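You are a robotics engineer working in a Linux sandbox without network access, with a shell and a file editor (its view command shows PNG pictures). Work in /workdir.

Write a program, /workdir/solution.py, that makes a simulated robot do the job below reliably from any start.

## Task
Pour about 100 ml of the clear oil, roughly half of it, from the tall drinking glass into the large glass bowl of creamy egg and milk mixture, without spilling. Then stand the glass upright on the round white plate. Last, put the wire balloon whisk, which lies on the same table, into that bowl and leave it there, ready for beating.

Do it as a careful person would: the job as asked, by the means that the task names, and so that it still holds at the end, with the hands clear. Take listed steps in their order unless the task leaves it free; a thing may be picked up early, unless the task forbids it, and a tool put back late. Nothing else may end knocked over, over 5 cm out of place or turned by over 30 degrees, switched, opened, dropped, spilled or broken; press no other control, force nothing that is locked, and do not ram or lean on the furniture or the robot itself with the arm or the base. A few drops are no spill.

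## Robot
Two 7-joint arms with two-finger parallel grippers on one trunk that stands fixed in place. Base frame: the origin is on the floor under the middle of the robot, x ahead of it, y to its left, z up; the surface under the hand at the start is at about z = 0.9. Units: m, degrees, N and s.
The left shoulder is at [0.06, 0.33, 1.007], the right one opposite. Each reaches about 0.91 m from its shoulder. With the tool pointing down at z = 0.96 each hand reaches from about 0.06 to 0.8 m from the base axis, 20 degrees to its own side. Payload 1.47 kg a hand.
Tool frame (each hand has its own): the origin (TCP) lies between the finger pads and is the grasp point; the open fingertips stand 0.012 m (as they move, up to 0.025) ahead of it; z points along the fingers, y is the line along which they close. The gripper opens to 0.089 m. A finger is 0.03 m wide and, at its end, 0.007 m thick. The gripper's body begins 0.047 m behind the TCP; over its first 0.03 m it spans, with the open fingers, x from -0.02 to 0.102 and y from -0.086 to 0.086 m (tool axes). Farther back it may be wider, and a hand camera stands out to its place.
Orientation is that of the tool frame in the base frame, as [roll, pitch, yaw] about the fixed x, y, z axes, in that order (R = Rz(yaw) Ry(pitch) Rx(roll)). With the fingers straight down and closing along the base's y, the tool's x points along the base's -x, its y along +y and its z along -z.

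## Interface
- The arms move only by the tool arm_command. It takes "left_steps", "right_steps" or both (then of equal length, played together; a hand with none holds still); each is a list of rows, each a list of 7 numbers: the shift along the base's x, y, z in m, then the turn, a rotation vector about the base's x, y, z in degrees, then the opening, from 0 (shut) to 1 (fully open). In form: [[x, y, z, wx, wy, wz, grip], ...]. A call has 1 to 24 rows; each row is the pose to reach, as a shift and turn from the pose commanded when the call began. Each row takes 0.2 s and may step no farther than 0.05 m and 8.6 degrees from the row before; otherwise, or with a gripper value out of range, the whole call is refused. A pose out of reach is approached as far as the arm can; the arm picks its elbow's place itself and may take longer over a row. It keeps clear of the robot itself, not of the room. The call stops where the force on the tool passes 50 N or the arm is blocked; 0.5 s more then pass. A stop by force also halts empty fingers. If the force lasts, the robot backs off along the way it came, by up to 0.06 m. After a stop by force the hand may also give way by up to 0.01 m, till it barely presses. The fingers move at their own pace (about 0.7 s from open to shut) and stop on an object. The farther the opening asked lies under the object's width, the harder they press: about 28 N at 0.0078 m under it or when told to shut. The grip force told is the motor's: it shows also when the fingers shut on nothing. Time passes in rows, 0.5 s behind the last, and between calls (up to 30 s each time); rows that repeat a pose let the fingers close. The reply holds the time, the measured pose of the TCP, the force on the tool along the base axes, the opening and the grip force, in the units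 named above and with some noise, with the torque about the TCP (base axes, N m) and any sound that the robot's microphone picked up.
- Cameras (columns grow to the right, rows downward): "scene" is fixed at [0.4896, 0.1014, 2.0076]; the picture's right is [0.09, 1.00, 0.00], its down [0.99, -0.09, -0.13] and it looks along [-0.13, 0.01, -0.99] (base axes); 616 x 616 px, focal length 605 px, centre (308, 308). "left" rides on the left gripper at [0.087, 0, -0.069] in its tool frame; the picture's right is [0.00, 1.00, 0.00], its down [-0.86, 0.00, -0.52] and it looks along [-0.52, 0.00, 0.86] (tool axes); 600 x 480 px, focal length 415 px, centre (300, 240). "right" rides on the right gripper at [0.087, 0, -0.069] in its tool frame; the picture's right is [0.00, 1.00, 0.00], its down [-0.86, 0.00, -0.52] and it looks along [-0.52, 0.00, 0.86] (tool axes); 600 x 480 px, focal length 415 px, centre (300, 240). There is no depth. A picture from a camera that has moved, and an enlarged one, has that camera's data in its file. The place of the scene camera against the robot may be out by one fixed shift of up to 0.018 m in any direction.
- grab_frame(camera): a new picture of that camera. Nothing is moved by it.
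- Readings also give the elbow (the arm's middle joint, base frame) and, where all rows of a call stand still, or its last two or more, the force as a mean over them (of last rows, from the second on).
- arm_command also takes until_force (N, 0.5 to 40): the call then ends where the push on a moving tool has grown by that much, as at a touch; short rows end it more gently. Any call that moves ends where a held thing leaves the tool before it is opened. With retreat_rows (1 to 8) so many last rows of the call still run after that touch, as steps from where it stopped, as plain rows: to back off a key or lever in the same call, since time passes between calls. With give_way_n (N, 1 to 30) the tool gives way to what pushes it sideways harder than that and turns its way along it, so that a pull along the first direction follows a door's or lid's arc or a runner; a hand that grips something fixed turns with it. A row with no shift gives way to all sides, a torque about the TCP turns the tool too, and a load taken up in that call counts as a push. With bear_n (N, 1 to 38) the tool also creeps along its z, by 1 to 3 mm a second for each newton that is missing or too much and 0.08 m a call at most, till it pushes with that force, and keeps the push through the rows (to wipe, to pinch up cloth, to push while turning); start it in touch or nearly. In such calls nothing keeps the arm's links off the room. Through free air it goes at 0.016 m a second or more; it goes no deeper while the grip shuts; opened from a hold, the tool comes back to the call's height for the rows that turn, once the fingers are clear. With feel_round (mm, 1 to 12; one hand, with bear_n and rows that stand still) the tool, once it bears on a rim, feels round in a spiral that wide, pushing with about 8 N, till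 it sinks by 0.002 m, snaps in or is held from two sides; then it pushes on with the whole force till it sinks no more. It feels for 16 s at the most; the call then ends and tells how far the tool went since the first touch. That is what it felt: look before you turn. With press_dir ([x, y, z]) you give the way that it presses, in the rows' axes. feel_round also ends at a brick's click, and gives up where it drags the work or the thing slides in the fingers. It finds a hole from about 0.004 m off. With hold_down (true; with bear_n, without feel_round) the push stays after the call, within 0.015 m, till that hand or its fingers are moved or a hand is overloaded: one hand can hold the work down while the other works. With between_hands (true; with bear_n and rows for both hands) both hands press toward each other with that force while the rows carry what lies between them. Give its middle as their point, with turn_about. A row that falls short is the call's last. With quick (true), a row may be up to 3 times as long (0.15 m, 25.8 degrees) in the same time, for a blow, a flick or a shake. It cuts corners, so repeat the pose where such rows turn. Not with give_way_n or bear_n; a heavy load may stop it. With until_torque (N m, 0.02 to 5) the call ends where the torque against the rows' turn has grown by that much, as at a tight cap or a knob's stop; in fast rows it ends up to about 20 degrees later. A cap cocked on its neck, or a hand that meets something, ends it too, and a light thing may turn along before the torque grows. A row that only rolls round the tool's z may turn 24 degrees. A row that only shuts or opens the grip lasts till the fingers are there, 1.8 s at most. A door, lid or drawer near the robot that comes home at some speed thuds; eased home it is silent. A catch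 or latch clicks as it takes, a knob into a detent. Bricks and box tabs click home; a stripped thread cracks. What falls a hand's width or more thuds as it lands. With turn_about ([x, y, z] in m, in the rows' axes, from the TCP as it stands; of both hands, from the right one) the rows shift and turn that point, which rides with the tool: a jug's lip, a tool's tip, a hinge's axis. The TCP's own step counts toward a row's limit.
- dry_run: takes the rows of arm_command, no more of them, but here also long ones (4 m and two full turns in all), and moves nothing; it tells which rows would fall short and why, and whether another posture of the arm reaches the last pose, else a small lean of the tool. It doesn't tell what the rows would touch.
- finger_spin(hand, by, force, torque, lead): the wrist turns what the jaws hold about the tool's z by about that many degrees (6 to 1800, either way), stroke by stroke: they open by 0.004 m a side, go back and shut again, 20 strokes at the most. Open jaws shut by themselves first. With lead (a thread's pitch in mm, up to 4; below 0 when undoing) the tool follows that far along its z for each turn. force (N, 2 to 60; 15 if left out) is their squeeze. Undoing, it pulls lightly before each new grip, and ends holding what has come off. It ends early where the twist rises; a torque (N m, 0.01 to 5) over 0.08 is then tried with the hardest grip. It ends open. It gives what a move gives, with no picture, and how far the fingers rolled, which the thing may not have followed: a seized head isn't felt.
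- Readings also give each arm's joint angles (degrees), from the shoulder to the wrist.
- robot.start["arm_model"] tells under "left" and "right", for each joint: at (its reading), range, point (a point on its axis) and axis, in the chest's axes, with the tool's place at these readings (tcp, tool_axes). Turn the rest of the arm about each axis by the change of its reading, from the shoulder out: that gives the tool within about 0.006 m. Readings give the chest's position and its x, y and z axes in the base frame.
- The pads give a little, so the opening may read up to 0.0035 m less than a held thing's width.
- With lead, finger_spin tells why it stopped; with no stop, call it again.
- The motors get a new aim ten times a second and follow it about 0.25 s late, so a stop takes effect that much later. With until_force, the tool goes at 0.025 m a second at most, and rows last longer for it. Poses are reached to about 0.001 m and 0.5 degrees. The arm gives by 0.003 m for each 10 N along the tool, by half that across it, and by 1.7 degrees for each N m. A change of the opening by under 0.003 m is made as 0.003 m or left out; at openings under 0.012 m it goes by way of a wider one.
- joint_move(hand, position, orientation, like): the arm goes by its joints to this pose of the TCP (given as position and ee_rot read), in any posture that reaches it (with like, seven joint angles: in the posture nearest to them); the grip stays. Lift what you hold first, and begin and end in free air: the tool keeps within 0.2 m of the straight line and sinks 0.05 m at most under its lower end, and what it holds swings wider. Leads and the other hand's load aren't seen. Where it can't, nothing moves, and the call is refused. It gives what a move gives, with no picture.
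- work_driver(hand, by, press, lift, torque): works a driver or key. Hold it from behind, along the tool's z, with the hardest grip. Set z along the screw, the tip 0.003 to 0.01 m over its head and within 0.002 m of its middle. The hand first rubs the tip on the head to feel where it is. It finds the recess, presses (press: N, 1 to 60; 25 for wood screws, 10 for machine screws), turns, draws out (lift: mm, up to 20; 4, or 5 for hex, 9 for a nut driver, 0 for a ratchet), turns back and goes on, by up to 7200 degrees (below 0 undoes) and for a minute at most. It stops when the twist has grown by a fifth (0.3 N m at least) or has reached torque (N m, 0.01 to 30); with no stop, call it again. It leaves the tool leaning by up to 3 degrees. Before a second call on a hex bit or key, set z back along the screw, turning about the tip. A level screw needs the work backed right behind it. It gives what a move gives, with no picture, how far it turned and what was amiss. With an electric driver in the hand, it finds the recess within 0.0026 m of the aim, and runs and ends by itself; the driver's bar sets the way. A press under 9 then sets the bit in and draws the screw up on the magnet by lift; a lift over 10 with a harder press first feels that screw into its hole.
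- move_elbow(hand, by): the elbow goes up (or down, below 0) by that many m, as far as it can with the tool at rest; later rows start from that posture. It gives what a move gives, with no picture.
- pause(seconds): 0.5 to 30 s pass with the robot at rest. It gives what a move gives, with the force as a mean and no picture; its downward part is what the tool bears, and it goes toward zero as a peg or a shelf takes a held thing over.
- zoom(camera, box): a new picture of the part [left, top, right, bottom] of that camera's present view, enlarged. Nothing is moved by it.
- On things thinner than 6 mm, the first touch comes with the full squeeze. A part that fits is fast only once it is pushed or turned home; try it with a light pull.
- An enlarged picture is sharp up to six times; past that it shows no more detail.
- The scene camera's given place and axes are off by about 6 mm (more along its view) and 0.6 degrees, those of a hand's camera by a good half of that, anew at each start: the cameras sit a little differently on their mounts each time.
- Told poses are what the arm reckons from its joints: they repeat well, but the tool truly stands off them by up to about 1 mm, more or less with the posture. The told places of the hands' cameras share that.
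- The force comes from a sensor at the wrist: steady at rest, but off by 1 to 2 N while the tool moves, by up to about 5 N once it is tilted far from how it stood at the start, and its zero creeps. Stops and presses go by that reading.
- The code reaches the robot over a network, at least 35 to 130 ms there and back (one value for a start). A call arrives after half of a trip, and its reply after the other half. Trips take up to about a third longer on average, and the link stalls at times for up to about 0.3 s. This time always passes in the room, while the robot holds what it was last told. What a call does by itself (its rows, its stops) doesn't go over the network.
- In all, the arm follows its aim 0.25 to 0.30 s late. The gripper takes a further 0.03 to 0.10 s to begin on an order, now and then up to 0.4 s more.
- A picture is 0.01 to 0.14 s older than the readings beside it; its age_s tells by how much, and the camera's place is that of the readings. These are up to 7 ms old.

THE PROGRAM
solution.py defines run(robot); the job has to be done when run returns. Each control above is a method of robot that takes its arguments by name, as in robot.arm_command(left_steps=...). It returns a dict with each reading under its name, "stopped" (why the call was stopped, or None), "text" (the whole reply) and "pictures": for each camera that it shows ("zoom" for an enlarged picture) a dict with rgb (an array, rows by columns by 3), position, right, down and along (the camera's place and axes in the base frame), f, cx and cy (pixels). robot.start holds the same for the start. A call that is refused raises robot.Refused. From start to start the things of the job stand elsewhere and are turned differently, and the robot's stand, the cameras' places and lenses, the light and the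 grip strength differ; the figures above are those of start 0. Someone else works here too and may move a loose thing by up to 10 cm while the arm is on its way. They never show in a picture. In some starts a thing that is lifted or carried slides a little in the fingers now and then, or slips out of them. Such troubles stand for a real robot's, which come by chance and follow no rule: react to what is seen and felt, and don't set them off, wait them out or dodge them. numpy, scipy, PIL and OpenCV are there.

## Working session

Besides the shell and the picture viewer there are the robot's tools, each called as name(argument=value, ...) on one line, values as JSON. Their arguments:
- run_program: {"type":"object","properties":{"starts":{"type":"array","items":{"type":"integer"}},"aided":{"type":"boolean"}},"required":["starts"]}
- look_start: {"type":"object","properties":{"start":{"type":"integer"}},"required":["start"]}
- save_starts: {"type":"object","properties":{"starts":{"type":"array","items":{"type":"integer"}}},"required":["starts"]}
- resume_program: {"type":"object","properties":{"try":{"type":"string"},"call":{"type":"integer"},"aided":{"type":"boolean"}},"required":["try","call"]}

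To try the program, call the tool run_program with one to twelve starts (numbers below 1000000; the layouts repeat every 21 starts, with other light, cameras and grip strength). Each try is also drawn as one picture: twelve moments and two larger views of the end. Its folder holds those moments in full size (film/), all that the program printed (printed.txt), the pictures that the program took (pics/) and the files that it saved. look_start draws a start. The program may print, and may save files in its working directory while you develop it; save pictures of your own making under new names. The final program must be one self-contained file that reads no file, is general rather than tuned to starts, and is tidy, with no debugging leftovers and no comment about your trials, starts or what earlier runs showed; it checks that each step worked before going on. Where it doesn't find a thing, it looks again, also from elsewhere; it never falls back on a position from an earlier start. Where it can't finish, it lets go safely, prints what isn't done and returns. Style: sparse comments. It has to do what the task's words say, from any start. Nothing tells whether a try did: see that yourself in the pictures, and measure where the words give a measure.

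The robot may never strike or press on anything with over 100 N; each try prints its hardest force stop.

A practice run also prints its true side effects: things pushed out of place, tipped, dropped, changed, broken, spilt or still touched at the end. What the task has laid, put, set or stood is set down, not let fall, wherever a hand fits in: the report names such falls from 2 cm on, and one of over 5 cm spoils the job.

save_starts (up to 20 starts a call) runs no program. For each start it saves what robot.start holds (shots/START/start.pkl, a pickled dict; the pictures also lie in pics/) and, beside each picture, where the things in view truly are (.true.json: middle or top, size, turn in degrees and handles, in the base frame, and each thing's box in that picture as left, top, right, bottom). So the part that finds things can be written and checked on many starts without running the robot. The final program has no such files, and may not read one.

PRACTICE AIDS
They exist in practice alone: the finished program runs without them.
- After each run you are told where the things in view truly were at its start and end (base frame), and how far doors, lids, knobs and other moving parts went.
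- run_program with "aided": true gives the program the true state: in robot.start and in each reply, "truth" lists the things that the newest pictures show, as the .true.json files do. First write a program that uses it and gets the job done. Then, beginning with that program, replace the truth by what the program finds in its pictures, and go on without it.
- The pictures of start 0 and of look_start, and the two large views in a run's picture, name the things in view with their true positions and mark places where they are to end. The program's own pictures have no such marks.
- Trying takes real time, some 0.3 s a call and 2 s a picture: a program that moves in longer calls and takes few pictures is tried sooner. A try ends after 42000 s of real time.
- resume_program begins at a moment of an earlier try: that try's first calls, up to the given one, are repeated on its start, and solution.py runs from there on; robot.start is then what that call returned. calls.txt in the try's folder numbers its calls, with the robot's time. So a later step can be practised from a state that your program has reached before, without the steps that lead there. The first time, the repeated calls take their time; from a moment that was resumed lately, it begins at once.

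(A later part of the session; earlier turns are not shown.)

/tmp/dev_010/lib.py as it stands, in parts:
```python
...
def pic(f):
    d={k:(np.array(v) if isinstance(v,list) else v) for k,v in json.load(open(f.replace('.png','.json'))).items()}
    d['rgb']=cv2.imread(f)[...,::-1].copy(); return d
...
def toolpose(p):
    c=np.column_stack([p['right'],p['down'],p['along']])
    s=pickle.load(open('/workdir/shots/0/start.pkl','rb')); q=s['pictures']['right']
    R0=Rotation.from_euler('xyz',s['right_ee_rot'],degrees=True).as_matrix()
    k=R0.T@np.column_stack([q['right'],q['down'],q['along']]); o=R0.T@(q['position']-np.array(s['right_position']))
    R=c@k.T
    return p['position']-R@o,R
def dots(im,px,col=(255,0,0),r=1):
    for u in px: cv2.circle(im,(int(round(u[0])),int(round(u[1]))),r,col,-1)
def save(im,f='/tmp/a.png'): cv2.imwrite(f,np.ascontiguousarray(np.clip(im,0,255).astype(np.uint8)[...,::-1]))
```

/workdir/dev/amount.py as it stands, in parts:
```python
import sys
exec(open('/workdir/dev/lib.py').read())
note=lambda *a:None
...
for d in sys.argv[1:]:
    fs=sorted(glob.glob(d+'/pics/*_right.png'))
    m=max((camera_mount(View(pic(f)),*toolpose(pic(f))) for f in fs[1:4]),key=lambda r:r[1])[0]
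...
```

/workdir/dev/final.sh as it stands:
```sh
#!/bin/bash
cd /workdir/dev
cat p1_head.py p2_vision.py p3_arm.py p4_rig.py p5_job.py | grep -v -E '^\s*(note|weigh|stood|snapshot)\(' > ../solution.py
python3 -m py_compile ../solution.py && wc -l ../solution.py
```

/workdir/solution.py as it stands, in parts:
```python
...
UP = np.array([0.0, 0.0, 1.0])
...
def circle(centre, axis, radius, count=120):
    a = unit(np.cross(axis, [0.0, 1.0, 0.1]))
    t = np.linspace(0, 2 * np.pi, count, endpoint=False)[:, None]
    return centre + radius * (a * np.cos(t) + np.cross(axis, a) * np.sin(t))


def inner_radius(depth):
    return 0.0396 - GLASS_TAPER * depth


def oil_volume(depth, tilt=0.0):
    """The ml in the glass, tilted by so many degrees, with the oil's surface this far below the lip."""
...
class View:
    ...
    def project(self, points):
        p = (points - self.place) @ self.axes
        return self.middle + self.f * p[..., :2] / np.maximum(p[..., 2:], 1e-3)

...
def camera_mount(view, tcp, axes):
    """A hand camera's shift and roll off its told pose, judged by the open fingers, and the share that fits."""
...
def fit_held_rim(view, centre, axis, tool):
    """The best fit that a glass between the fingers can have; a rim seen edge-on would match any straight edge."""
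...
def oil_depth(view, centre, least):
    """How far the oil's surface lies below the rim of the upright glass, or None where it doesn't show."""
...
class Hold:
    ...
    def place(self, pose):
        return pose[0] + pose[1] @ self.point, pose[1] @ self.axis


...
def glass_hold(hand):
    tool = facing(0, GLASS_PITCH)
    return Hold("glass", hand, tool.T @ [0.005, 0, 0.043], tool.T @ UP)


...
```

run_program(starts=[0,2,3,5], aided=true)

```text
start 0: the program ran to its end; ended at 158 s after 100 calls; force stops 0; side effects: none; picture: runs/022_start0/film.png
truly, at the start (base frame, m): drinking glass middle [0.55, -0.07, 0.954], turned -90.0 degrees; large glass mixing bowl middle [0.6, 0.15, 0.952], turned -90.0 degrees; side plate middle [0.43, -0.21, 0.91], turned -90.0 degrees; balloon whisk middle [0.451, 0.43, 0.922], turned 0.0 degrees
truly, at the end (base frame, m): drinking glass middle [0.432, -0.21, 0.96], turned -120.0 degrees; large glass mixing bowl middle [0.6, 0.15, 0.952], turned -90.0 degrees; side plate middle [0.43, -0.21, 0.91], turned -90.0 degrees; balloon whisk middle [0.451, 0.43, 0.922], turned 0.0 degrees
0.07   0.967] {'yaw': -75.0, 'tilt': 0}
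  [123.1] at right [ 0.5459 -0.0695  0.9765] [22.6, 0.1, 16.9, 137.7, -121.4, 46.5, 143.4] miss [0.0002 0.0004 0.    ] [0.2306 0.1    0.2801]
  [125.2]       TRUE glass [ 0.55  -0.07   0.954] {'yaw': -75.0, 'tilt': 0}
  [128.3] at right [ 0.5459 -0.0692  0.9465] [23.0, 4.3, 17.3, 138.3, -124.6, 50.2, 147.7] miss [-0.0003  0.0008  0.0007] [-0.0257  0.0999  0.0033]
  [132.9]       TRUE glass [ 0.55  -0.071  1.111] {'yaw': -75.0, 'tilt': 0}
  [132.9] at right [ 0.5461 -0.0704  1.1032] [21.1, -13.2, 14.6, 132.2, -103.8, 34.3, 120.6] miss [-0.0001 -0.0004 -0.0006] [0.  0.  0.1]
  [132.9] INJECTED slide 0.018 0.0751 0.0719
  [132.9] spot plate 0.54 [ 0.4335 -0.21  ] 0.0 0.14
  [132.9] held glass [ 0.0604 -0.0002 -0.0109] [ 0.9669  0.0028 -0.255 ] 0.86 0.0719
  [132.9] best 2.712018744233143 -45
  [136.4]       TRUE glass [ 0.432 -0.21   1.089] {'yaw': -120.0, 'tilt': 0}
  [136.4] at right [ 0.4293 -0.2063  1.082 ] [23.4, -21.2, 28.2, 141.0, -66.4, 81.2, 120.3] miss [-0.0006  0.0002  0.0002] [ 0.2524 -0.1094 -0.1232]
  [136.4] spot plate 0.49 [ 0.4335 -0.21  ] 0.0 0.14
  [136.4] held glass [ 0.0603 -0.0006 -0.0101] [ 0.9677  0.0016 -0.2521] 0.86 0.0719
  [139.0]       TRUE glass [ 0.432 -0.21   1.   ] {'yaw': -120.0, 'tilt': 0}
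  [139.0] at right [ 0.4296 -0.2067  0.9924] [21.9, -10.5, 31.2, 145.4, -70.3, 80.4, 135.6] miss [ 0.0005 -0.0003  0.0002] [-0.2865 -0.1367 -0.1761]
  [139.0] spot plate 0.56 [ 0.4335 -0.21  ] 0.0 0.14
  [139.0] held glass [ 0.0597 -0.0001 -0.0099] [ 0.9669  0.0018 -0.2551] 0.82 0.0719
  [141.3]       TRUE glass [ 0.433 -0.21   0.973] {'yaw': -120.0, 'tilt': 1}
  [141.3] at right [ 0.43   -0.2068  0.966 ] [21.6, -6.1, 31.7, 145.7, -71.8, 80.6, 139.7] miss [ 0.     -0.0003 -0.0004] [ 0.4004  0.0256 -0.1274]
  [143.4]       TRUE glass [ 0.433 -0.21   0.961] {'yaw': -120.0, 'tilt': 0}
  [143.4] held glass [ 0.0604  0.     -0.0104] [ 0.9664  0.0001 -0.2569] 0.88 0.0719
  [143.4] stands [ 0.4332 -0.2098  0.9061] [ 0.0052 -0.0046  1.    ]
  [147.6] oil_depth 0.0668 0.067 0.19
  [147.6] stood [ 0.4339 -0.21    1.0135] [ 0.0014 -0.0072  1.    ] 0.9324324324324325 FINAL 103.23406317105602
  [150.4] park right [(np.float64(1.15), array([2])), (np.float64(1.21), array([0])), (np.float64(1.43), array([1]))]
  [157.1] parked right [ 0.3003 -0.3293  1.2798] [60.8, -94.0, -12.1, 141.6, -45.2, 71.9, 24.0]
  [157.1] spot plate 0.82 [ 0.4335 -0.21  ] 0.0 0.14
  [157.1] spot glass 0.81 [ 0.4344 -0.211 ] 0.0 0.14
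Done.

start 2: the program ran to its end; ended at 159 s after 99 calls; force stops 0; side effects: none; picture: runs/022_start2/film.png
truly, at the start (base frame, m): drinking glass middle [0.6, -0.07, 0.954], turned -90.0 degrees; large glass mixing bowl middle [0.65, 0.15, 0.952], turned -90.0 degrees; side plate middle [0.48, -0.21, 0.91], turned -90.0 degrees; balloon whisk middle [0.501, 0.43, 0.922], turned 0.0 degrees
truly, at the end (base frame, m): drinking glass middle [0.478, -0.215, 0.96], turned -124.0 degrees; large glass mixing bowl middle [0.65, 0.15, 0.952], turned -90.0 degrees; side plate middle [0.48, -0.21, 0.91], turned -90.0 degrees; balloon whisk middle [0.501, 0.43, 0.922], turned 0.0 degrees
.7, 13.2, 129.5, -126.1, 43.3, 143.4] miss [ 0.0001  0.0004 -0.0001] [-0.078   0.2001 -0.1896]
  [124.6]       TRUE glass [ 0.601 -0.07   0.955] {'yaw': -78.0, 'tilt': 2}
  [127.6] at right [ 0.5957 -0.0698  0.9417] [22.0, 11.2, 13.6, 130.1, -129.7, 47.5, 148.1] miss [-0.0004 -0.0002 -0.0003] [ 0.0255 -0.0001  0.0967]
  [132.2]       TRUE glass [ 0.599 -0.07   1.099] {'yaw': -79.0, 'tilt': 8}
  [132.2] at right [ 0.5966 -0.0706  1.0996] [19.6, -4.8, 12.1, 124.1, -108.9, 32.0, 122.2] miss [ 0.0005 -0.001  -0.0004] [ 0.0768 -0.2001  0.0899]
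  [132.2] INJECTED slide 0.018 0.0742 0.0723
  [132.2] spot plate 0.58 [ 0.4785 -0.2145] -1.5 0.14
  [132.2] held glass [ 0.0538 -0.0007 -0.0039] [ 0.9916  0.0038 -0.129 ] 0.92 0.0723
  [132.2] best 2.3959071369216516 -45
  [135.7]       TRUE glass [ 0.477 -0.215  1.094] {'yaw': -124.0, 'tilt': 1}
  [135.7] at right [ 0.4748 -0.2124  1.0888] [23.7, -12.3, 24.6, 137.5, -78.4, 85.2, 125.5] miss [-0.0009  0.0006 -0.0003] [0.3451 0.1074 0.1603]
  [135.7] spot plate 0.55 [ 0.4785 -0.213 ] -1.5 0.14
  [135.7] held glass [ 0.0581 -0.001  -0.0038] [ 0.9903  0.0008 -0.1387] 0.86 0.0717
  [138.5]       TRUE glass [ 0.477 -0.213  1.   ] {'yaw': -124.0, 'tilt': 0}
  [138.5] at right [ 0.4751 -0.211   0.9952] [23.6, 0.1, 26.2, 140.4, -81.6, 87.4, 140.7] miss [0.0001 0.0003 0.0003] [-0.2623  0.2792 -0.0035]
  [138.5] spot plate 0.53 [ 0.4785 -0.213 ] -1.5 0.14
  [138.5] held glass [ 0.0581 -0.0009 -0.0037] [ 0.9896 -0.0061 -0.1436] 0.69 0.0717
  [143.2]       TRUE glass [ 0.481 -0.218  0.975] {'yaw': -124.0, 'tilt': 6}
  [143.2] at right [ 0.4786 -0.2154  0.9708] [22.2, -0.2, 24.8, 140.8, -79.8, 81.0, 139.6] miss [-0.0002 -0.0005 -0.0004] [ 0.1371 -0.1148 -0.038 ]
  [145.2]       TRUE glass [ 0.482 -0.218  0.963] {'yaw': -124.0, 'tilt': 6}
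  [145.2] held glass [ 0.0582 -0.001  -0.0041] [ 0.9901 -0.0043 -0.1406] 0.72 0.0717
  [145.2] stands [ 0.4791 -0.2131  0.9083] [ 0.0728 -0.0698  0.9949]
  [150.2]       TRUE glass [ 0.478 -0.215  0.96 ] {'yaw': -124.0, 'tilt': 0}
  [152.8] oil_depth 0.0667 0.067 0.18
  [152.8] stood [ 0.4796 -0.2143  1.013 ] [ 0.0082 -0.0096  0.9999] 0.7833333333333333 FINAL 103.23406317105602
  [155.4] park right [(np.float64(0.93), array([0])), (np.float64(1.05), array([2])), (np.float64(1.24), array([1]))]
  [158.0] parked right [ 0.2994 -0.329   1.28  ] [63.7, -94.3, -11.3, 141.1, -47.0, 74.2, 25.4]
  [158.0] spot plate 0.79 [ 0.4785 -0.213 ] -1.5 0.14
  [158.0] spot glass 0.82 [ 0.4728 -0.2181] -1.5 0.14
Done.

start 3: the program ran to its end; ended at 152 s after 100 calls; force stops 0; side effects: none; picture: runs/022_start3/film.png
truly, at the start (base frame, m): drinking glass middle [0.6, -0.02, 0.954], turned -90.0 degrees; large glass mixing bowl middle [0.65, 0.2, 0.952], turned -90.0 degrees; side plate middle [0.48, -0.16, 0.91], turned -90.0 degrees; balloon whisk middle [0.501, 0.48, 0.922], turned 0.0 degrees
truly, at the end (base frame, m): drinking glass middle [0.481, -0.159, 0.96], turned -106.0 degrees; large glass mixing bowl middle [0.65, 0.2, 0.952], turned -90.0 degrees; side plate middle [0.48, -0.16, 0.91], turned -90.0 degrees; balloon whisk middle [0.501, 0.48, 0.922], turned 0.0 degrees
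   0.967] {'yaw': -75.0, 'tilt': 0}
  [121.4] at right [ 0.5944 -0.0203  0.9767] [24.2, 11.6, 16.6, 124.1, -119.9, 47.3, 138.2] miss [-0.0001  0.     -0.0002] [ 0.4399  0.0081 -0.4579]
  [123.5]       TRUE glass [ 0.599 -0.02   0.954] {'yaw': -75.0, 'tilt': 0}
  [126.7] at right [ 0.5946 -0.0206  0.94  ] [24.7, 16.1, 16.7, 124.5, -123.7, 50.9, 143.0] miss [ 0.0002 -0.0004 -0.0002] [ 0.0257  0.0007 -0.1034]
  [131.2]       TRUE glass [ 0.598 -0.02   1.118] {'yaw': -75.0, 'tilt': 0}
  [131.2] at right [ 0.5941 -0.0203  1.1041] [22.1, -0.1, 16.2, 119.0, -103.2, 37.8, 117.8] miss [-0.0003 -0.0001 -0.0001] [ 0.0026 -0.1     0.    ]
  [131.2] INJECTED slide 0.024 0.0753 0.0708
  [131.2] spot plate 0.54 [ 0.48  -0.159] 1.5 0.14
  [131.2] held glass [ 0.0667 -0.0002 -0.0128] [ 0.9618 -0.018  -0.2732] 0.77 0.0708
  [131.2] best 2.4191338198678745 -30
  [134.3]       TRUE glass [ 0.479 -0.158  1.089] {'yaw': -106.0, 'tilt': 0}
  [134.3] at right [ 0.4755 -0.1562  1.0752] [25.9, -17.8, 22.5, 140.1, -78.1, 67.7, 120.4] miss [-0.0002  0.0005 -0.0001] [-0.0726 -0.0736  0.0034]
  [134.3] spot plate 0.56 [ 0.4815 -0.159 ] 1.5 0.14
  [134.3] held glass [ 0.0659  0.001  -0.0129] [ 0.9648  0.0022 -0.2629] 0.9 0.0708
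  [136.7]       TRUE glass [ 0.482 -0.158  0.999] {'yaw': -105.0, 'tilt': 0}
  [136.7] at right [ 0.4782 -0.1557  0.9859] [24.8, -6.3, 25.1, 143.4, -85.3, 70.1, 135.8] miss [ 0.0002  0.0002 -0.0001] [-0.0499 -0.0866 -0.1   ]
  [136.7] spot plate 0.55 [ 0.48  -0.159] 1.5 0.14
  [136.7] held glass [ 0.0657  0.0011 -0.0125] [ 0.9626  0.0049 -0.2707] 0.8 0.0708
  [139.2]       TRUE glass [ 0.483 -0.16   0.975] {'yaw': -106.0, 'tilt': 3}
  [139.2] at right [ 0.4786 -0.1576  0.9613] [24.3, -4.1, 24.5, 143.7, -85.4, 68.0, 137.5] miss [ 0.0004 -0.0009  0.0002] [0.0234 0.102  0.0049]
  [141.2]       TRUE glass [ 0.482 -0.16   0.961] {'yaw': -106.0, 'tilt': 2}
  [141.2] held glass [ 0.0654  0.0003 -0.0139] [ 0.9591 -0.0012 -0.2831] 0.89 0.0708
  [141.2] stands [ 0.4792 -0.1586  0.9064] [ 0.0441 -0.0248  0.9987]
  [145.8] oil_depth 0.0653 0.065 0.23
  [145.8] stood [ 0.4803 -0.1596  1.0138] [0.0159 0.0007 0.9999] 0.8541666666666666 FINAL 99.88571656555519
  [148.9] park right [(np.float64(0.96), array([0])), (np.float64(1.14), array([2])), (np.float64(1.22), array([1]))]
  [151.3] parked right [ 0.3009 -0.3294  1.2787] [63.2, -94.2, -11.5, 141.3, -46.9, 73.9, 25.5]
  [151.3] spot plate 0.87 [ 0.48  -0.159] 1.5 0.14
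  [151.3] spot glass 0.82 [ 0.4817 -0.1586] 1.5 0.14
Done.

start 5: the program ran to its end; ended at 160 s after 102 calls; force stops 0; side effects: none; picture: runs/022_start5/film.png
truly, at the start (base frame, m): drinking glass middle [0.6, -0.07, 0.954], turned -90.0 degrees; large glass mixing bowl middle [0.65, 0.15, 0.952], turned -90.0 degrees; side plate middle [0.48, -0.21, 0.91], turned -90.0 degrees; balloon whisk middle [0.501, 0.43, 0.922], turned 0.0 degrees
truly, at the end (base frame, m): drinking glass middle [0.48, -0.211, 0.96], turned -121.0 degrees; large glass mixing bowl middle [0.65, 0.15, 0.952], turned -90.0 degrees; side plate middle [0.48, -0.21, 0.91], turned -90.0 degrees; balloon whisk middle [0.501, 0.43, 0.922], turned 0.0 degrees
 -0.068  0.967] {'yaw': -75.0, 'tilt': 1}
  [127.8] at right [ 0.5968 -0.0679  0.9768] [21.3, 7.1, 13.7, 129.3, -126.8, 43.9, 145.5] miss [ 0.0005  0.0006 -0.0004] [ 0.043  -0.1432 -0.1011]
  [129.9]       TRUE glass [ 0.602 -0.068  0.955] {'yaw': -75.0, 'tilt': 1}
  [133.3] at right [ 0.5964 -0.0678  0.9402] [21.7, 11.8, 14.1, 130.0, -130.4, 48.2, 150.0] miss [ 0.0003  0.0002 -0.0003] [-0.0248  0.0024 -0.0969]
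  [137.8]       TRUE glass [ 0.603 -0.07   1.118] {'yaw': -76.0, 'tilt': 0}
  [137.8] at right [ 0.5969 -0.0686  1.1046] [19.2, -4.9, 12.5, 123.8, -109.4, 31.8, 123.7] miss [ 0.0008 -0.0006  0.0001] [-0.0095 -0.0995 -0.1   ]
  [137.8] INJECTED slide 0.024 0.0751 0.0707
  [137.8] spot plate 0.72 [ 0.4815 -0.21  ] 1.5 0.14
  [137.8] held glass [ 0.066  -0.0015 -0.0101] [ 0.9679 -0.0279 -0.2497] 0.79 0.0707
  [137.8] best 2.4295892234407175 -45
  [141.4]       TRUE glass [ 0.481 -0.209  1.09 ] {'yaw': -121.0, 'tilt': 0}
  [141.4] at right [ 0.4769 -0.2048  1.076 ] [23.4, -12.8, 23.5, 135.8, -73.3, 80.3, 124.3] miss [-0.0002  0.0004 -0.0005] [0.0687 0.0136 0.2021]
  [141.4] spot plate 0.57 [ 0.4815 -0.21  ] 1.5 0.14
  [141.4] held glass [ 0.0661 -0.0027 -0.0098] [ 0.9678 -0.0282 -0.25  ] 0.82 0.0707
  [144.2]       TRUE glass [ 0.48 -0.21  1.  ] {'yaw': -121.0, 'tilt': 0}
  [144.2] at right [ 0.4762 -0.2061  0.9869] [22.9, -2.8, 25.0, 140.2, -78.0, 80.2, 138.5] miss [ 0.0001 -0.0003  0.0004] [ 0.0375  0.0523 -0.2917]
  [144.2] spot plate 0.53 [ 0.4815 -0.21  ] 1.5 0.14
  [144.2] held glass [ 0.0662 -0.0023 -0.0099] [ 0.9683 -0.0278 -0.2482] 0.83 0.0707
  [146.6]       TRUE glass [ 0.483 -0.213  0.975] {'yaw': -121.0, 'tilt': 4}
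  [146.6] at right [ 0.4788 -0.208   0.9615] [22.1, -1.0, 24.0, 140.1, -76.9, 76.6, 139.4] miss [ 0.0003 -0.0003 -0.0004] [ 0.0694 -0.0139  0.1432]
  [148.8]       TRUE glass [ 0.483 -0.213  0.961] {'yaw': -121.0, 'tilt': 2}
  [148.8] held glass [ 0.0657 -0.0028 -0.0117] [ 0.9605 -0.0342 -0.2763] 0.83 0.0705
  [148.8] stands [ 0.4822 -0.212   0.9063] [ 0.0329 -0.0213  0.9992]
  [153.4] oil_depth 0.0652 0.0645 0.15
  [153.4] stood [ 0.482  -0.2113  1.0126] [ 0.0111 -0.0067  0.9999] 0.95 FINAL 97.84640688205619
  [156.3] park right [(np.float64(0.92), array([0])), (np.float64(1.04), array([2])), (np.float64(1.22), array([1]))]
  [159.0] parked right [ 0.3009 -0.3296  1.2787] [63.2, -94.3, -11.7, 141.3, -46.8, 73.7, 25.3]
  [159.0] spot plate 0.85 [ 0.4815 -0.21  ] 1.5 0.14
  [159.0] spot glass 0.81 [ 0.4776 -0.212 ] 1.5 0.14
Done.
```

```bash
cd /workdir/dev; ./final.sh; cp ../solution.py final_v2.py; cd ..; grep -n -E 'note\(|weigh\(|stood|snapshot|truth|open\(|INJECT|fit_rim\b' solution.py; awk 'length>120' solution.py | wc -l; diff dev/final_v1.py solution.py | grep '^>' | cut -c3-
```

```text
1241 ../solution.py
0
GLASS_FOOT, GLASS_TAPER = 0.031, 0.085
    return 0.0396 - GLASS_TAPER * depth
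def rim_fits(view, centre, axis, lean):
    """Fits of the glass's rim near a guess: its centre, its axis (free by about lean degrees), the share that fits."""
    for skip in range(4):
        x, share = snap(view, model, np.zeros(5), np.r_[0.01, 0.01, 0.01, lean, lean], (40, 24, 12, 6, 3)[skip:], band)
        yield centre + x[:3], leaning(x) @ axis, share
def fit_held_rim(view, centre, axis, tool):
    """The best fit that a glass between the fingers can have; a rim seen edge-on would match any straight edge."""
    usual = tool @ heading(0, -GLASS_PITCH)
    ways = np.array([axis, tool[:, 1], np.cross(axis, tool[:, 1])])
    for ahead, up in product((0, 0.006, -0.006), (0, -0.005, 0.005)):
        for fit in rim_fits(view, centre + [up, 0, ahead] @ ways, axis, 5.0):
            near = (np.abs(ways @ (fit[0] - centre)) < [0.009, 0.006, 0.014]).all()
            if fit[2] > best[2] and near and fit[1] @ usual > np.cos(np.radians(13)):
                best = fit
def lowest(tcp, tool):
    return tcp[2] + (HAND[:, :3] @ tool[2] - HAND[:, 3]).min()


    return tcp + spot(bowl, RIMS["bowl"][1] + 0.018 - min(0, foot[2], lowest(tcp, tool))), tool


def standing(hold, xy, floor, yaw):
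    """The pose that has the held glass on a floor. Gripped low, it leans forward a little to keep the hand clear."""
    tcp, tool = upright(hold, spot(xy, floor + GLASS_HEIGHT), yaw)
    edge = spot(xy, floor) + GLASS_FOOT * heading(yaw)
    tips = [turn(heading(yaw + 90), lean) for lean in range(13)]
    poses = [(edge + tip @ (tcp - edge), tip @ tool) for tip in tips]
    return next((pose for pose in poses if lowest(*pose) > edge[2] + 0.017), poses[-1])
    tcp, tool = standing(hold, xy, PLATE_FLOOR, yaw)
    return [carried(hold, xy, yaw)] + [(tcp - back * heading(yaw) + up * UP, tool)
        opening = self.rig.opening(hold.hand)
            # The glass tapers, so the opening tells roughly how far it has slid.
            hold.point, hold.width = hold.point + hold.axis * (hold.width - opening) / (2 * GLASS_TAPER), opening
            point, axis, fit = fit_held_rim(view, *hold.place(pose), tool)
            if abs(opening - hold.width) > 0.0008:
        hold.width = opening
        seen, _, fit = max(rim_fits(view, rim, UP, 0.2), key=lambda fit: fit[2])
        tcp, tool = standing(hold, xy, floor, yaw)
        rig.move(hand, (tcp + 0.012 * UP, tool), step=0.006, rate=2.0)
        rim, axis = hold.place(rig.pose(hand))
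        foot, lean = rim - GLASS_HEIGHT * axis, np.linalg.norm(axis[:2])
        if not touched or abs(foot[2] - GLASS_FOOT * lean - TABLE - floor) > 0.008 or lean > 0.26:
        self.places["glass"] = foot[:2]
```

run_program(starts=[84160,94683,105205,115728,126250,136772])

```text
start 84160: the program ran to its end; ended at 184 s after 118 calls; force stops 0; side effects: none; picture: runs/023_start84160/film.png
truly, at the start (base frame, m): drinking glass middle [0.55, -0.07, 0.954], turned -90.0 degrees; large glass mixing bowl middle [0.6, 0.15, 0.952], turned -90.0 degrees; side plate middle [0.43, -0.21, 0.91], turned -90.0 degrees; balloon whisk middle [0.451, 0.43, 0.922], turned 0.0 degrees
truly, at the end (base frame, m): drinking glass middle [0.43, -0.207, 0.96], turned -120.0 degrees; large glass mixing bowl middle [0.6, 0.15, 0.952], turned -90.0 degrees; side plate middle [0.43, -0.21, 0.91], turned -90.0 degrees; balloon whisk middle [0.568, 0.171, 0.991], turned -31.0 degrees
Poured about 103 ml of 212 ml.
Done.

start 94683: the program ran to its end; ended at 184 s after 117 calls; force stops 0; side effects: none; picture: runs/023_start94683/film.png
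truly, at the start (base frame, m): drinking glass middle [0.6, -0.07, 0.954], turned -90.0 degrees; large glass mixing bowl middle [0.65, 0.15, 0.952], turned -90.0 degrees; side plate middle [0.48, -0.21, 0.91], turned -90.0 degrees; balloon whisk middle [0.501, 0.43, 0.922], turned 0.0 degrees
truly, at the end (base frame, m): drinking glass middle [0.48, -0.213, 0.96], turned -135.0 degrees; large glass mixing bowl middle [0.65, 0.15, 0.952], turned -90.0 degrees; side plate middle [0.48, -0.21, 0.91], turned -90.0 degrees; balloon whisk middle [0.614, 0.156, 0.991], turned -15.0 degrees
Poured about 105 ml of 210 ml.
Done.

start 105205: the program ran to its end; ended at 177 s after 118 calls; force stops 0; side effects: none; picture: runs/023_start105205/film.png
truly, at the start (base frame, m): drinking glass middle [0.55, -0.07, 0.954], turned -90.0 degrees; large glass mixing bowl middle [0.6, 0.15, 0.952], turned -90.0 degrees; side plate middle [0.43, -0.21, 0.91], turned -90.0 degrees; balloon whisk middle [0.451, 0.43, 0.922], turned 0.0 degrees
truly, at the end (base frame, m): drinking glass middle [0.427, -0.208, 0.96], turned -120.0 degrees; large glass mixing bowl middle [0.6, 0.15, 0.952], turned -90.0 degrees; side plate middle [0.43, -0.21, 0.91], turned -90.0 degrees; balloon whisk middle [0.568, 0.169, 0.991], turned -31.0 degrees
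Poured about 100 ml of 212 ml.
Done.

start 115728: the program ran to its end; ended at 180 s after 118 calls; force stops 0; side effects: none; picture: runs/023_start115728/film.png
truly, at the start (base frame, m): drinking glass middle [0.55, -0.07, 0.954], turned -90.0 degrees; large glass mixing bowl middle [0.6, 0.15, 0.952], turned -90.0 degrees; side plate middle [0.43, -0.21, 0.91], turned -90.0 degrees; balloon whisk middle [0.451, 0.43, 0.922], turned 0.0 degrees
truly, at the end (base frame, m): drinking glass middle [0.431, -0.211, 0.96], turned -120.0 degrees; large glass mixing bowl middle [0.6, 0.15, 0.952], turned -90.0 degrees; side plate middle [0.43, -0.21, 0.91], turned -90.0 degrees; balloon whisk middle [0.565, 0.164, 0.991], turned -32.0 degrees
Poured about 102 ml of 212 ml.
Done.

start 126250: the program ran to its end; ended at 178 s after 117 calls; force stops 0; side effects: none; picture: runs/023_start126250/film.png
truly, at the start (base frame, m): drinking glass middle [0.6, -0.07, 0.954], turned -90.0 degrees; large glass mixing bowl middle [0.65, 0.15, 0.952], turned -90.0 degrees; side plate middle [0.48, -0.21, 0.91], turned -90.0 degrees; balloon whisk middle [0.501, 0.43, 0.922], turned 0.0 degrees
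truly, at the end (base frame, m): drinking glass middle [0.479, -0.202, 0.96], turned -139.0 degrees; large glass mixing bowl middle [0.65, 0.15, 0.952], turned -90.0 degrees; side plate middle [0.48, -0.21, 0.91], turned -90.0 degrees; balloon whisk middle [0.614, 0.156, 0.991], turned -16.0 degrees
Poured about 102 ml of 212 ml.
Done.

start 136772: the program ran to its end; ended at 185 s after 122 calls; force stops 0; side effects: none; picture: runs/023_start136772/film.png
truly, at the start (base frame, m): drinking glass middle [0.55, -0.02, 0.954], turned -90.0 degrees; large glass mixing bowl middle [0.6, 0.2, 0.952], turned -90.0 degrees; side plate middle [0.43, -0.16, 0.91], turned -90.0 degrees; balloon whisk middle [0.451, 0.48, 0.922], turned 0.0 degrees; pastry brush middle [0.69, -0.515, 0.906], turned -4.0 degrees; wooden spoon middle [0.68, -0.59, 0.908], turned 1.0 degrees; rubber spatula middle [0.68, -0.44, 0.906], turned 3.0 degrees
truly, at the end (base frame, m): drinking glass middle [0.43, -0.157, 0.96], turned -124.0 degrees; large glass mixing bowl middle [0.6, 0.2, 0.952], turned -90.0 degrees; side plate middle [0.43, -0.16, 0.91], turned -90.0 degrees; balloon whisk middle [0.57, 0.225, 0.991], turned -30.0 degrees
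Poured about 105 ml of 210 ml.
Done.
```

run_program(starts=[157501,168002,178504,189005,199506,210007,220508,231010,241511,252012,262514,273017])

```text
start 157501: the simulator could not run this start; take another

start 168002: the program ran to its end; ended at 179 s after 117 calls; force stops 0; side effects: none; picture: runs/024_start168002/film.png
truly, at the start (base frame, m): drinking glass middle [0.6, -0.07, 0.954], turned -90.0 degrees; large glass mixing bowl middle [0.65, 0.15, 0.952], turned -90.0 degrees; side plate middle [0.48, -0.21, 0.91], turned -90.0 degrees; balloon whisk middle [0.501, 0.43, 0.922], turned 0.0 degrees
truly, at the end (base frame, m): drinking glass middle [0.482, -0.207, 0.96], turned -135.0 degrees; large glass mixing bowl middle [0.65, 0.15, 0.952], turned -90.0 degrees; side plate middle [0.48, -0.21, 0.91], turned -90.0 degrees; balloon whisk middle [0.614, 0.158, 0.991], turned -17.0 degrees
Poured about 100 ml of 212 ml.
Done.

start 178504: the program ran to its end; ended at 297 s after 178 calls; force stops 0; side effects: none; picture: runs/024_start178504/film.png
truly, at the start (base frame, m): drinking glass middle [0.7, -0.07, 0.954], turned -90.0 degrees; large glass mixing bowl middle [0.75, 0.15, 0.952], turned -90.0 degrees; side plate middle [0.58, -0.21, 0.91], turned -90.0 degrees; balloon whisk middle [0.601, 0.43, 0.922], turned 0.0 degrees
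truly, at the end (base frame, m): drinking glass middle [0.577, -0.209, 0.96], turned -138.0 degrees; large glass mixing bowl middle [0.75, 0.15, 0.952], turned -90.0 degrees; side plate middle [0.58, -0.21, 0.91], turned -90.0 degrees; balloon whisk middle [0.715, 0.161, 0.991], turned -17.0 degrees
truly, parts that move: kitchen scale tare button slides from 0 (shut) to 2 (open) mm: -0 at the start, -0 to -0 on the way, -0 at the end
Poured about 107 ml of 212 ml.
Trouble: stopped in row 5 (left hand): the held thing left the tool; the commanded pose is now the measured one.
Trouble: stopped in row 7 (left hand): the held thing left the tool; the commanded pose is now the measured one.
Trouble: stopped in row 5 (left hand): the held thing left the tool; the commanded pose is now the measured one.
Done.

start 189005: the program ran to its end; ended at 178 s after 117 calls; force stops 0; side effects: none; picture: runs/024_start189005/film.png
truly, at the start (base frame, m): drinking glass middle [0.6, -0.07, 0.954], turned -90.0 degrees; large glass mixing bowl middle [0.65, 0.15, 0.952], turned -90.0 degrees; side plate middle [0.48, -0.21, 0.91], turned -90.0 degrees; balloon whisk middle [0.501, 0.43, 0.922], turned 0.0 degrees
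truly, at the end (base frame, m): drinking glass middle [0.48, -0.211, 0.96], turned -135.0 degrees; large glass mixing bowl middle [0.65, 0.15, 0.952], turned -90.0 degrees; side plate middle [0.48, -0.21, 0.91], turned -90.0 degrees; balloon whisk middle [0.614, 0.159, 0.991], turned -18.0 degrees
Poured about 105 ml of 210 ml.
Done.

start 199506: the program ran to its end; ended at 176 s after 118 calls; force stops 0; side effects: none; picture: runs/024_start199506/film.png
truly, at the start (base frame, m): drinking glass middle [0.5, -0.02, 0.954], turned -90.0 degrees; large glass mixing bowl middle [0.55, 0.2, 0.952], turned -90.0 degrees; side plate middle [0.38, -0.16, 0.91], turned -90.0 degrees; balloon whisk middle [0.401, 0.48, 0.922], turned 0.0 degrees
truly, at the end (base frame, m): drinking glass middle [0.38, -0.159, 0.96], turned -149.0 degrees; large glass mixing bowl middle [0.55, 0.2, 0.952], turned -90.0 degrees; side plate middle [0.38, -0.16, 0.91], turned -90.0 degrees; balloon whisk middle [0.515, 0.212, 0.991], turned -16.0 degrees
Poured about 105 ml of 212 ml.
Done.

start 210007: the program ran to its end; ended at 202 s after 133 calls; force stops 0; side effects: none; picture: runs/024_start210007/film.png
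truly, at the start (base frame, m): drinking glass middle [0.7, -0.17, 0.954], turned -90.0 degrees; large glass mixing bowl middle [0.75, 0.05, 0.952], turned -90.0 degrees; side plate middle [0.58, -0.31, 0.91], turned -90.0 degrees; balloon whisk middle [0.601, 0.33, 0.922], turned 0.0 degrees
truly, at the end (base frame, m): drinking glass middle [0.582, -0.309, 0.96], turned -154.0 degrees; large glass mixing bowl middle [0.75, 0.05, 0.952], turned -90.0 degrees; side plate middle [0.58, -0.31, 0.91], turned -90.0 degrees; balloon whisk middle [0.714, 0.059, 0.991], turned -17.0 degrees
Poured about 102 ml of 212 ml.
Trouble: stopped in row 8 (left hand): the held thing left the tool; the commanded pose is now the measured one.
Done.

start 220508: the program ran to its end; ended at 175 s after 117 calls; force stops 0; side effects: none; picture: runs/024_start220508/film.png
truly, at the start (base frame, m): drinking glass middle [0.55, -0.02, 0.954], turned -90.0 degrees; large glass mixing bowl middle [0.6, 0.2, 0.952], turned -90.0 degrees; side plate middle [0.43, -0.16, 0.91], turned -90.0 degrees; balloon whisk middle [0.451, 0.48, 0.922], turned 0.0 degrees
truly, at the end (base frame, m): drinking glass middle [0.431, -0.159, 0.96], turned -136.0 degrees; large glass mixing bowl middle [0.6, 0.2, 0.952], turned -90.0 degrees; side plate middle [0.43, -0.16, 0.91], turned -90.0 degrees; balloon whisk middle [0.568, 0.22, 0.991], turned -30.0 degrees
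truly, parts that move: kitchen scale tare button slides from 0 (shut) to 2 (open) mm: -0 at the start, -0 to -0 on the way, -0 at the end
Poured about 100 ml of 212 ml.
Done.

start 231010: the program ran to its end; ended at 188 s after 118 calls; force stops 0; side effects: none; picture: runs/024_start231010/film.png
truly, at the start (base frame, m): drinking glass middle [0.5, -0.07, 0.954], turned -90.0 degrees; large glass mixing bowl middle [0.55, 0.15, 0.952], turned -90.0 degrees; side plate middle [0.38, -0.21, 0.91], turned -90.0 degrees; balloon whisk middle [0.401, 0.43, 0.922], turned 0.0 degrees
truly, at the end (base frame, m): drinking glass middle [0.382, -0.208, 0.96], turned -157.0 degrees; large glass mixing bowl middle [0.55, 0.15, 0.952], turned -90.0 degrees; side plate middle [0.38, -0.21, 0.91], turned -90.0 degrees; balloon whisk middle [0.515, 0.16, 0.991], turned -18.0 degrees
Poured about 107 ml of 214 ml.
Done.

start 241511: the program ran to its end; ended at 177 s after 118 calls; force stops 0; side effects: none; picture: runs/024_start241511/film.png
truly, at the start (base frame, m): drinking glass middle [0.7, -0.07, 0.954], turned -90.0 degrees; large glass mixing bowl middle [0.75, 0.15, 0.952], turned -90.0 degrees; side plate middle [0.58, -0.21, 0.91], turned -90.0 degrees; balloon whisk middle [0.601, 0.43, 0.922], turned 0.0 degrees
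truly, at the end (base frame, m): drinking glass middle [0.579, -0.212, 0.96], turned -136.0 degrees; large glass mixing bowl middle [0.75, 0.15, 0.952], turned -90.0 degrees; side plate middle [0.58, -0.21, 0.91], turned -90.0 degrees; balloon whisk middle [0.713, 0.157, 0.991], turned -17.0 degrees
Poured about 103 ml of 212 ml.
Done.

start 252012: the program ran to its end; ended at 182 s after 117 calls; force stops 0; side effects: none; picture: runs/024_start252012/film.png
truly, at the start (base frame, m): drinking glass middle [0.55, -0.22, 0.954], turned -90.0 degrees; large glass mixing bowl middle [0.6, 0.0, 0.952], turned -90.0 degrees; side plate middle [0.43, -0.36, 0.91], turned -90.0 degrees; balloon whisk middle [0.451, 0.28, 0.922], turned 0.0 degrees
truly, at the end (base frame, m): drinking glass middle [0.427, -0.364, 0.96], turned -134.0 degrees; large glass mixing bowl middle [0.6, 0.0, 0.952], turned -90.0 degrees; side plate middle [0.43, -0.36, 0.91], turned -90.0 degrees; balloon whisk middle [0.567, 0.018, 0.991], turned -32.0 degrees
Poured about 101 ml of 210 ml.
Done.

start 262514: the program ran to its end; ended at 205 s after 133 calls; force stops 0; side effects: none; picture: runs/024_start262514/film.png
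truly, at the start (base frame, m): drinking glass middle [0.6, -0.17, 0.954], turned -90.0 degrees; large glass mixing bowl middle [0.65, 0.05, 0.952], turned -90.0 degrees; side plate middle [0.48, -0.31, 0.91], turned -90.0 degrees; balloon whisk middle [0.501, 0.33, 0.922], turned 0.0 degrees
truly, at the end (base frame, m): drinking glass middle [0.479, -0.315, 0.96], turned -136.0 degrees; large glass mixing bowl middle [0.65, 0.05, 0.952], turned -90.0 degrees; side plate middle [0.48, -0.31, 0.91], turned -90.0 degrees; balloon whisk middle [0.615, 0.064, 0.991], turned -32.0 degrees
Poured about 107 ml of 210 ml.
Trouble: stopped in row 6 (left hand): the held thing left the tool; the commanded pose is now the measured one.
Done.

start 273017: the program ran to its end; ended at 177 s after 117 calls; force stops 0; side effects: none; picture: runs/024_start273017/film.png
truly, at the start (base frame, m): drinking glass middle [0.6, -0.07, 0.954], turned -90.0 degrees; large glass mixing bowl middle [0.65, 0.15, 0.952], turned -90.0 degrees; side plate middle [0.48, -0.21, 0.91], turned -90.0 degrees; balloon whisk middle [0.501, 0.43, 0.922], turned 0.0 degrees
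truly, at the end (base frame, m): drinking glass middle [0.481, -0.202, 0.96], turned -139.0 degrees; large glass mixing bowl middle [0.65, 0.15, 0.952], turned -90.0 degrees; side plate middle [0.48, -0.21, 0.91], turned -90.0 degrees; balloon whisk middle [0.615, 0.163, 0.991], turned -16.0 degrees
Poured about 98 ml of 212 ml.
Done.
```

```bash
cd /workdir/runs; cmp ../solution.py 024_start273017/solution.py && echo same; ls 024_start157501 2>&1 | head -5
cat > /tmp/t12.py <<'EOF'
import os
exec(open('/workdir/dev/lib.py').read())
note=lambda *a:None
ds=[d for d in sorted(glob.glob('023_start*')+glob.glob('024_start*')) if os.path.exists(d+'/film.png')]
lev=[];ends=[]
for d in ds:
    fs=sorted(glob.glob(d+'/pics/*_right.png'))
    m=max((camera_mount(View(pic(f)),*toolpose(pic(f))) for f in fs[1:4]),key=lambda r:r[1])[0]
    h=glass_hold('right'); got=[]; pts=[]
    for f in fs[4:]:
        p=pic(f); tcp,R=toolpose(p); c,a=h.place((tcp,R))
        if a[2]<0.98 or not 1.125<c[2]<1.22 or int(f[-13:-10])>92 or int(f[-13:-10])<28: continue
        v=View(p,m); c,a,s=max((fit_held_rim(v,c+k*a,a,R) for k in (0,0.012)),key=lambda f:f[2])
        if s<0.62: continue
        pts.append(R.T@(c-tcp)); dep=oil_depth(v,c,0.012)
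        if dep: got.append((f[-13:-10],dep,p,v,c))
    vs=np.array([oil_volume(g[1]) for g in got]); a,b=np.median(vs[vs>160][:3]),np.median(vs[vs<=160][:3])
    print(d,'before',round(a),'after',round(b),'poured',round(a-b),'slide mm',round(1e3*np.linalg.norm(np.array(pts)-pts[0],axis=1).max(),1))
    n,dep,p,v,c=got[int(np.argmin(abs(vs-b)))]; im=p['rgb'].copy()
    dots(im,v.project(circle(c-dep*UP,UP,inner_radius(dep),14)),(255,0,0),2)
    im=cv2.resize(im[150:450,150:450],(230,230),interpolation=cv2.INTER_AREA)
    cv2.putText(im,f'{d[9:]} {b:.0f} ml',(5,20),0,0.55,(0,0,255),2); lev.append(im)
    e=cv2.imread(d+'/film.png')[600:1000,700:1220,::-1]
    e=cv2.resize(e,(299,230),interpolation=cv2.INTER_AREA); ends.append(np.hstack([im,e]))
while len(ends)%3: ends.append(ends[0]*0)
save(np.vstack([np.hstack(ends[i:i+3]) for i in range(0,len(ends),3)]))
EOF
python3 /tmp/t12.py
```

```text
same
pics
printed.txt
solution.py
023_start105205 before 212 after 113 poured 100 slide mm 0.1
023_start115728 before 212 after 111 poured 102 slide mm 0.2
023_start126250 before 212 after 111 poured 102 slide mm 2.9
023_start136772 before 210 after 107 poured 103 slide mm 19.3
023_start84160 before 212 after 109 poured 103 slide mm 0.1
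023_start94683 before 210 after 105 poured 105 slide mm 0.1
024_start168002 before 212 after 113 poured 100 slide mm 0.1
024_start178504 before 212 after 105 poured 107 slide mm 1.3
024_start189005 before 210 after 105 poured 105 slide mm 0.1
024_start199506 before 212 after 107 poured 105 slide mm 0.1
024_start210007 before 212 after 111 poured 102 slide mm 0.1
024_start220508 before 212 after 113 poured 100 slide mm 0.5
024_start231010 before 214 after 107 poured 107 slide mm 5.0
024_start241511 before 212 after 107 poured 105 slide mm 0.5
024_start252012 before 210 after 109 poured 101 slide mm 0.7
024_start262514 before 210 after 104 poured 107 slide mm 0.1
024_start273017 before 212 after 111 poured 102 slide mm 0.7
```

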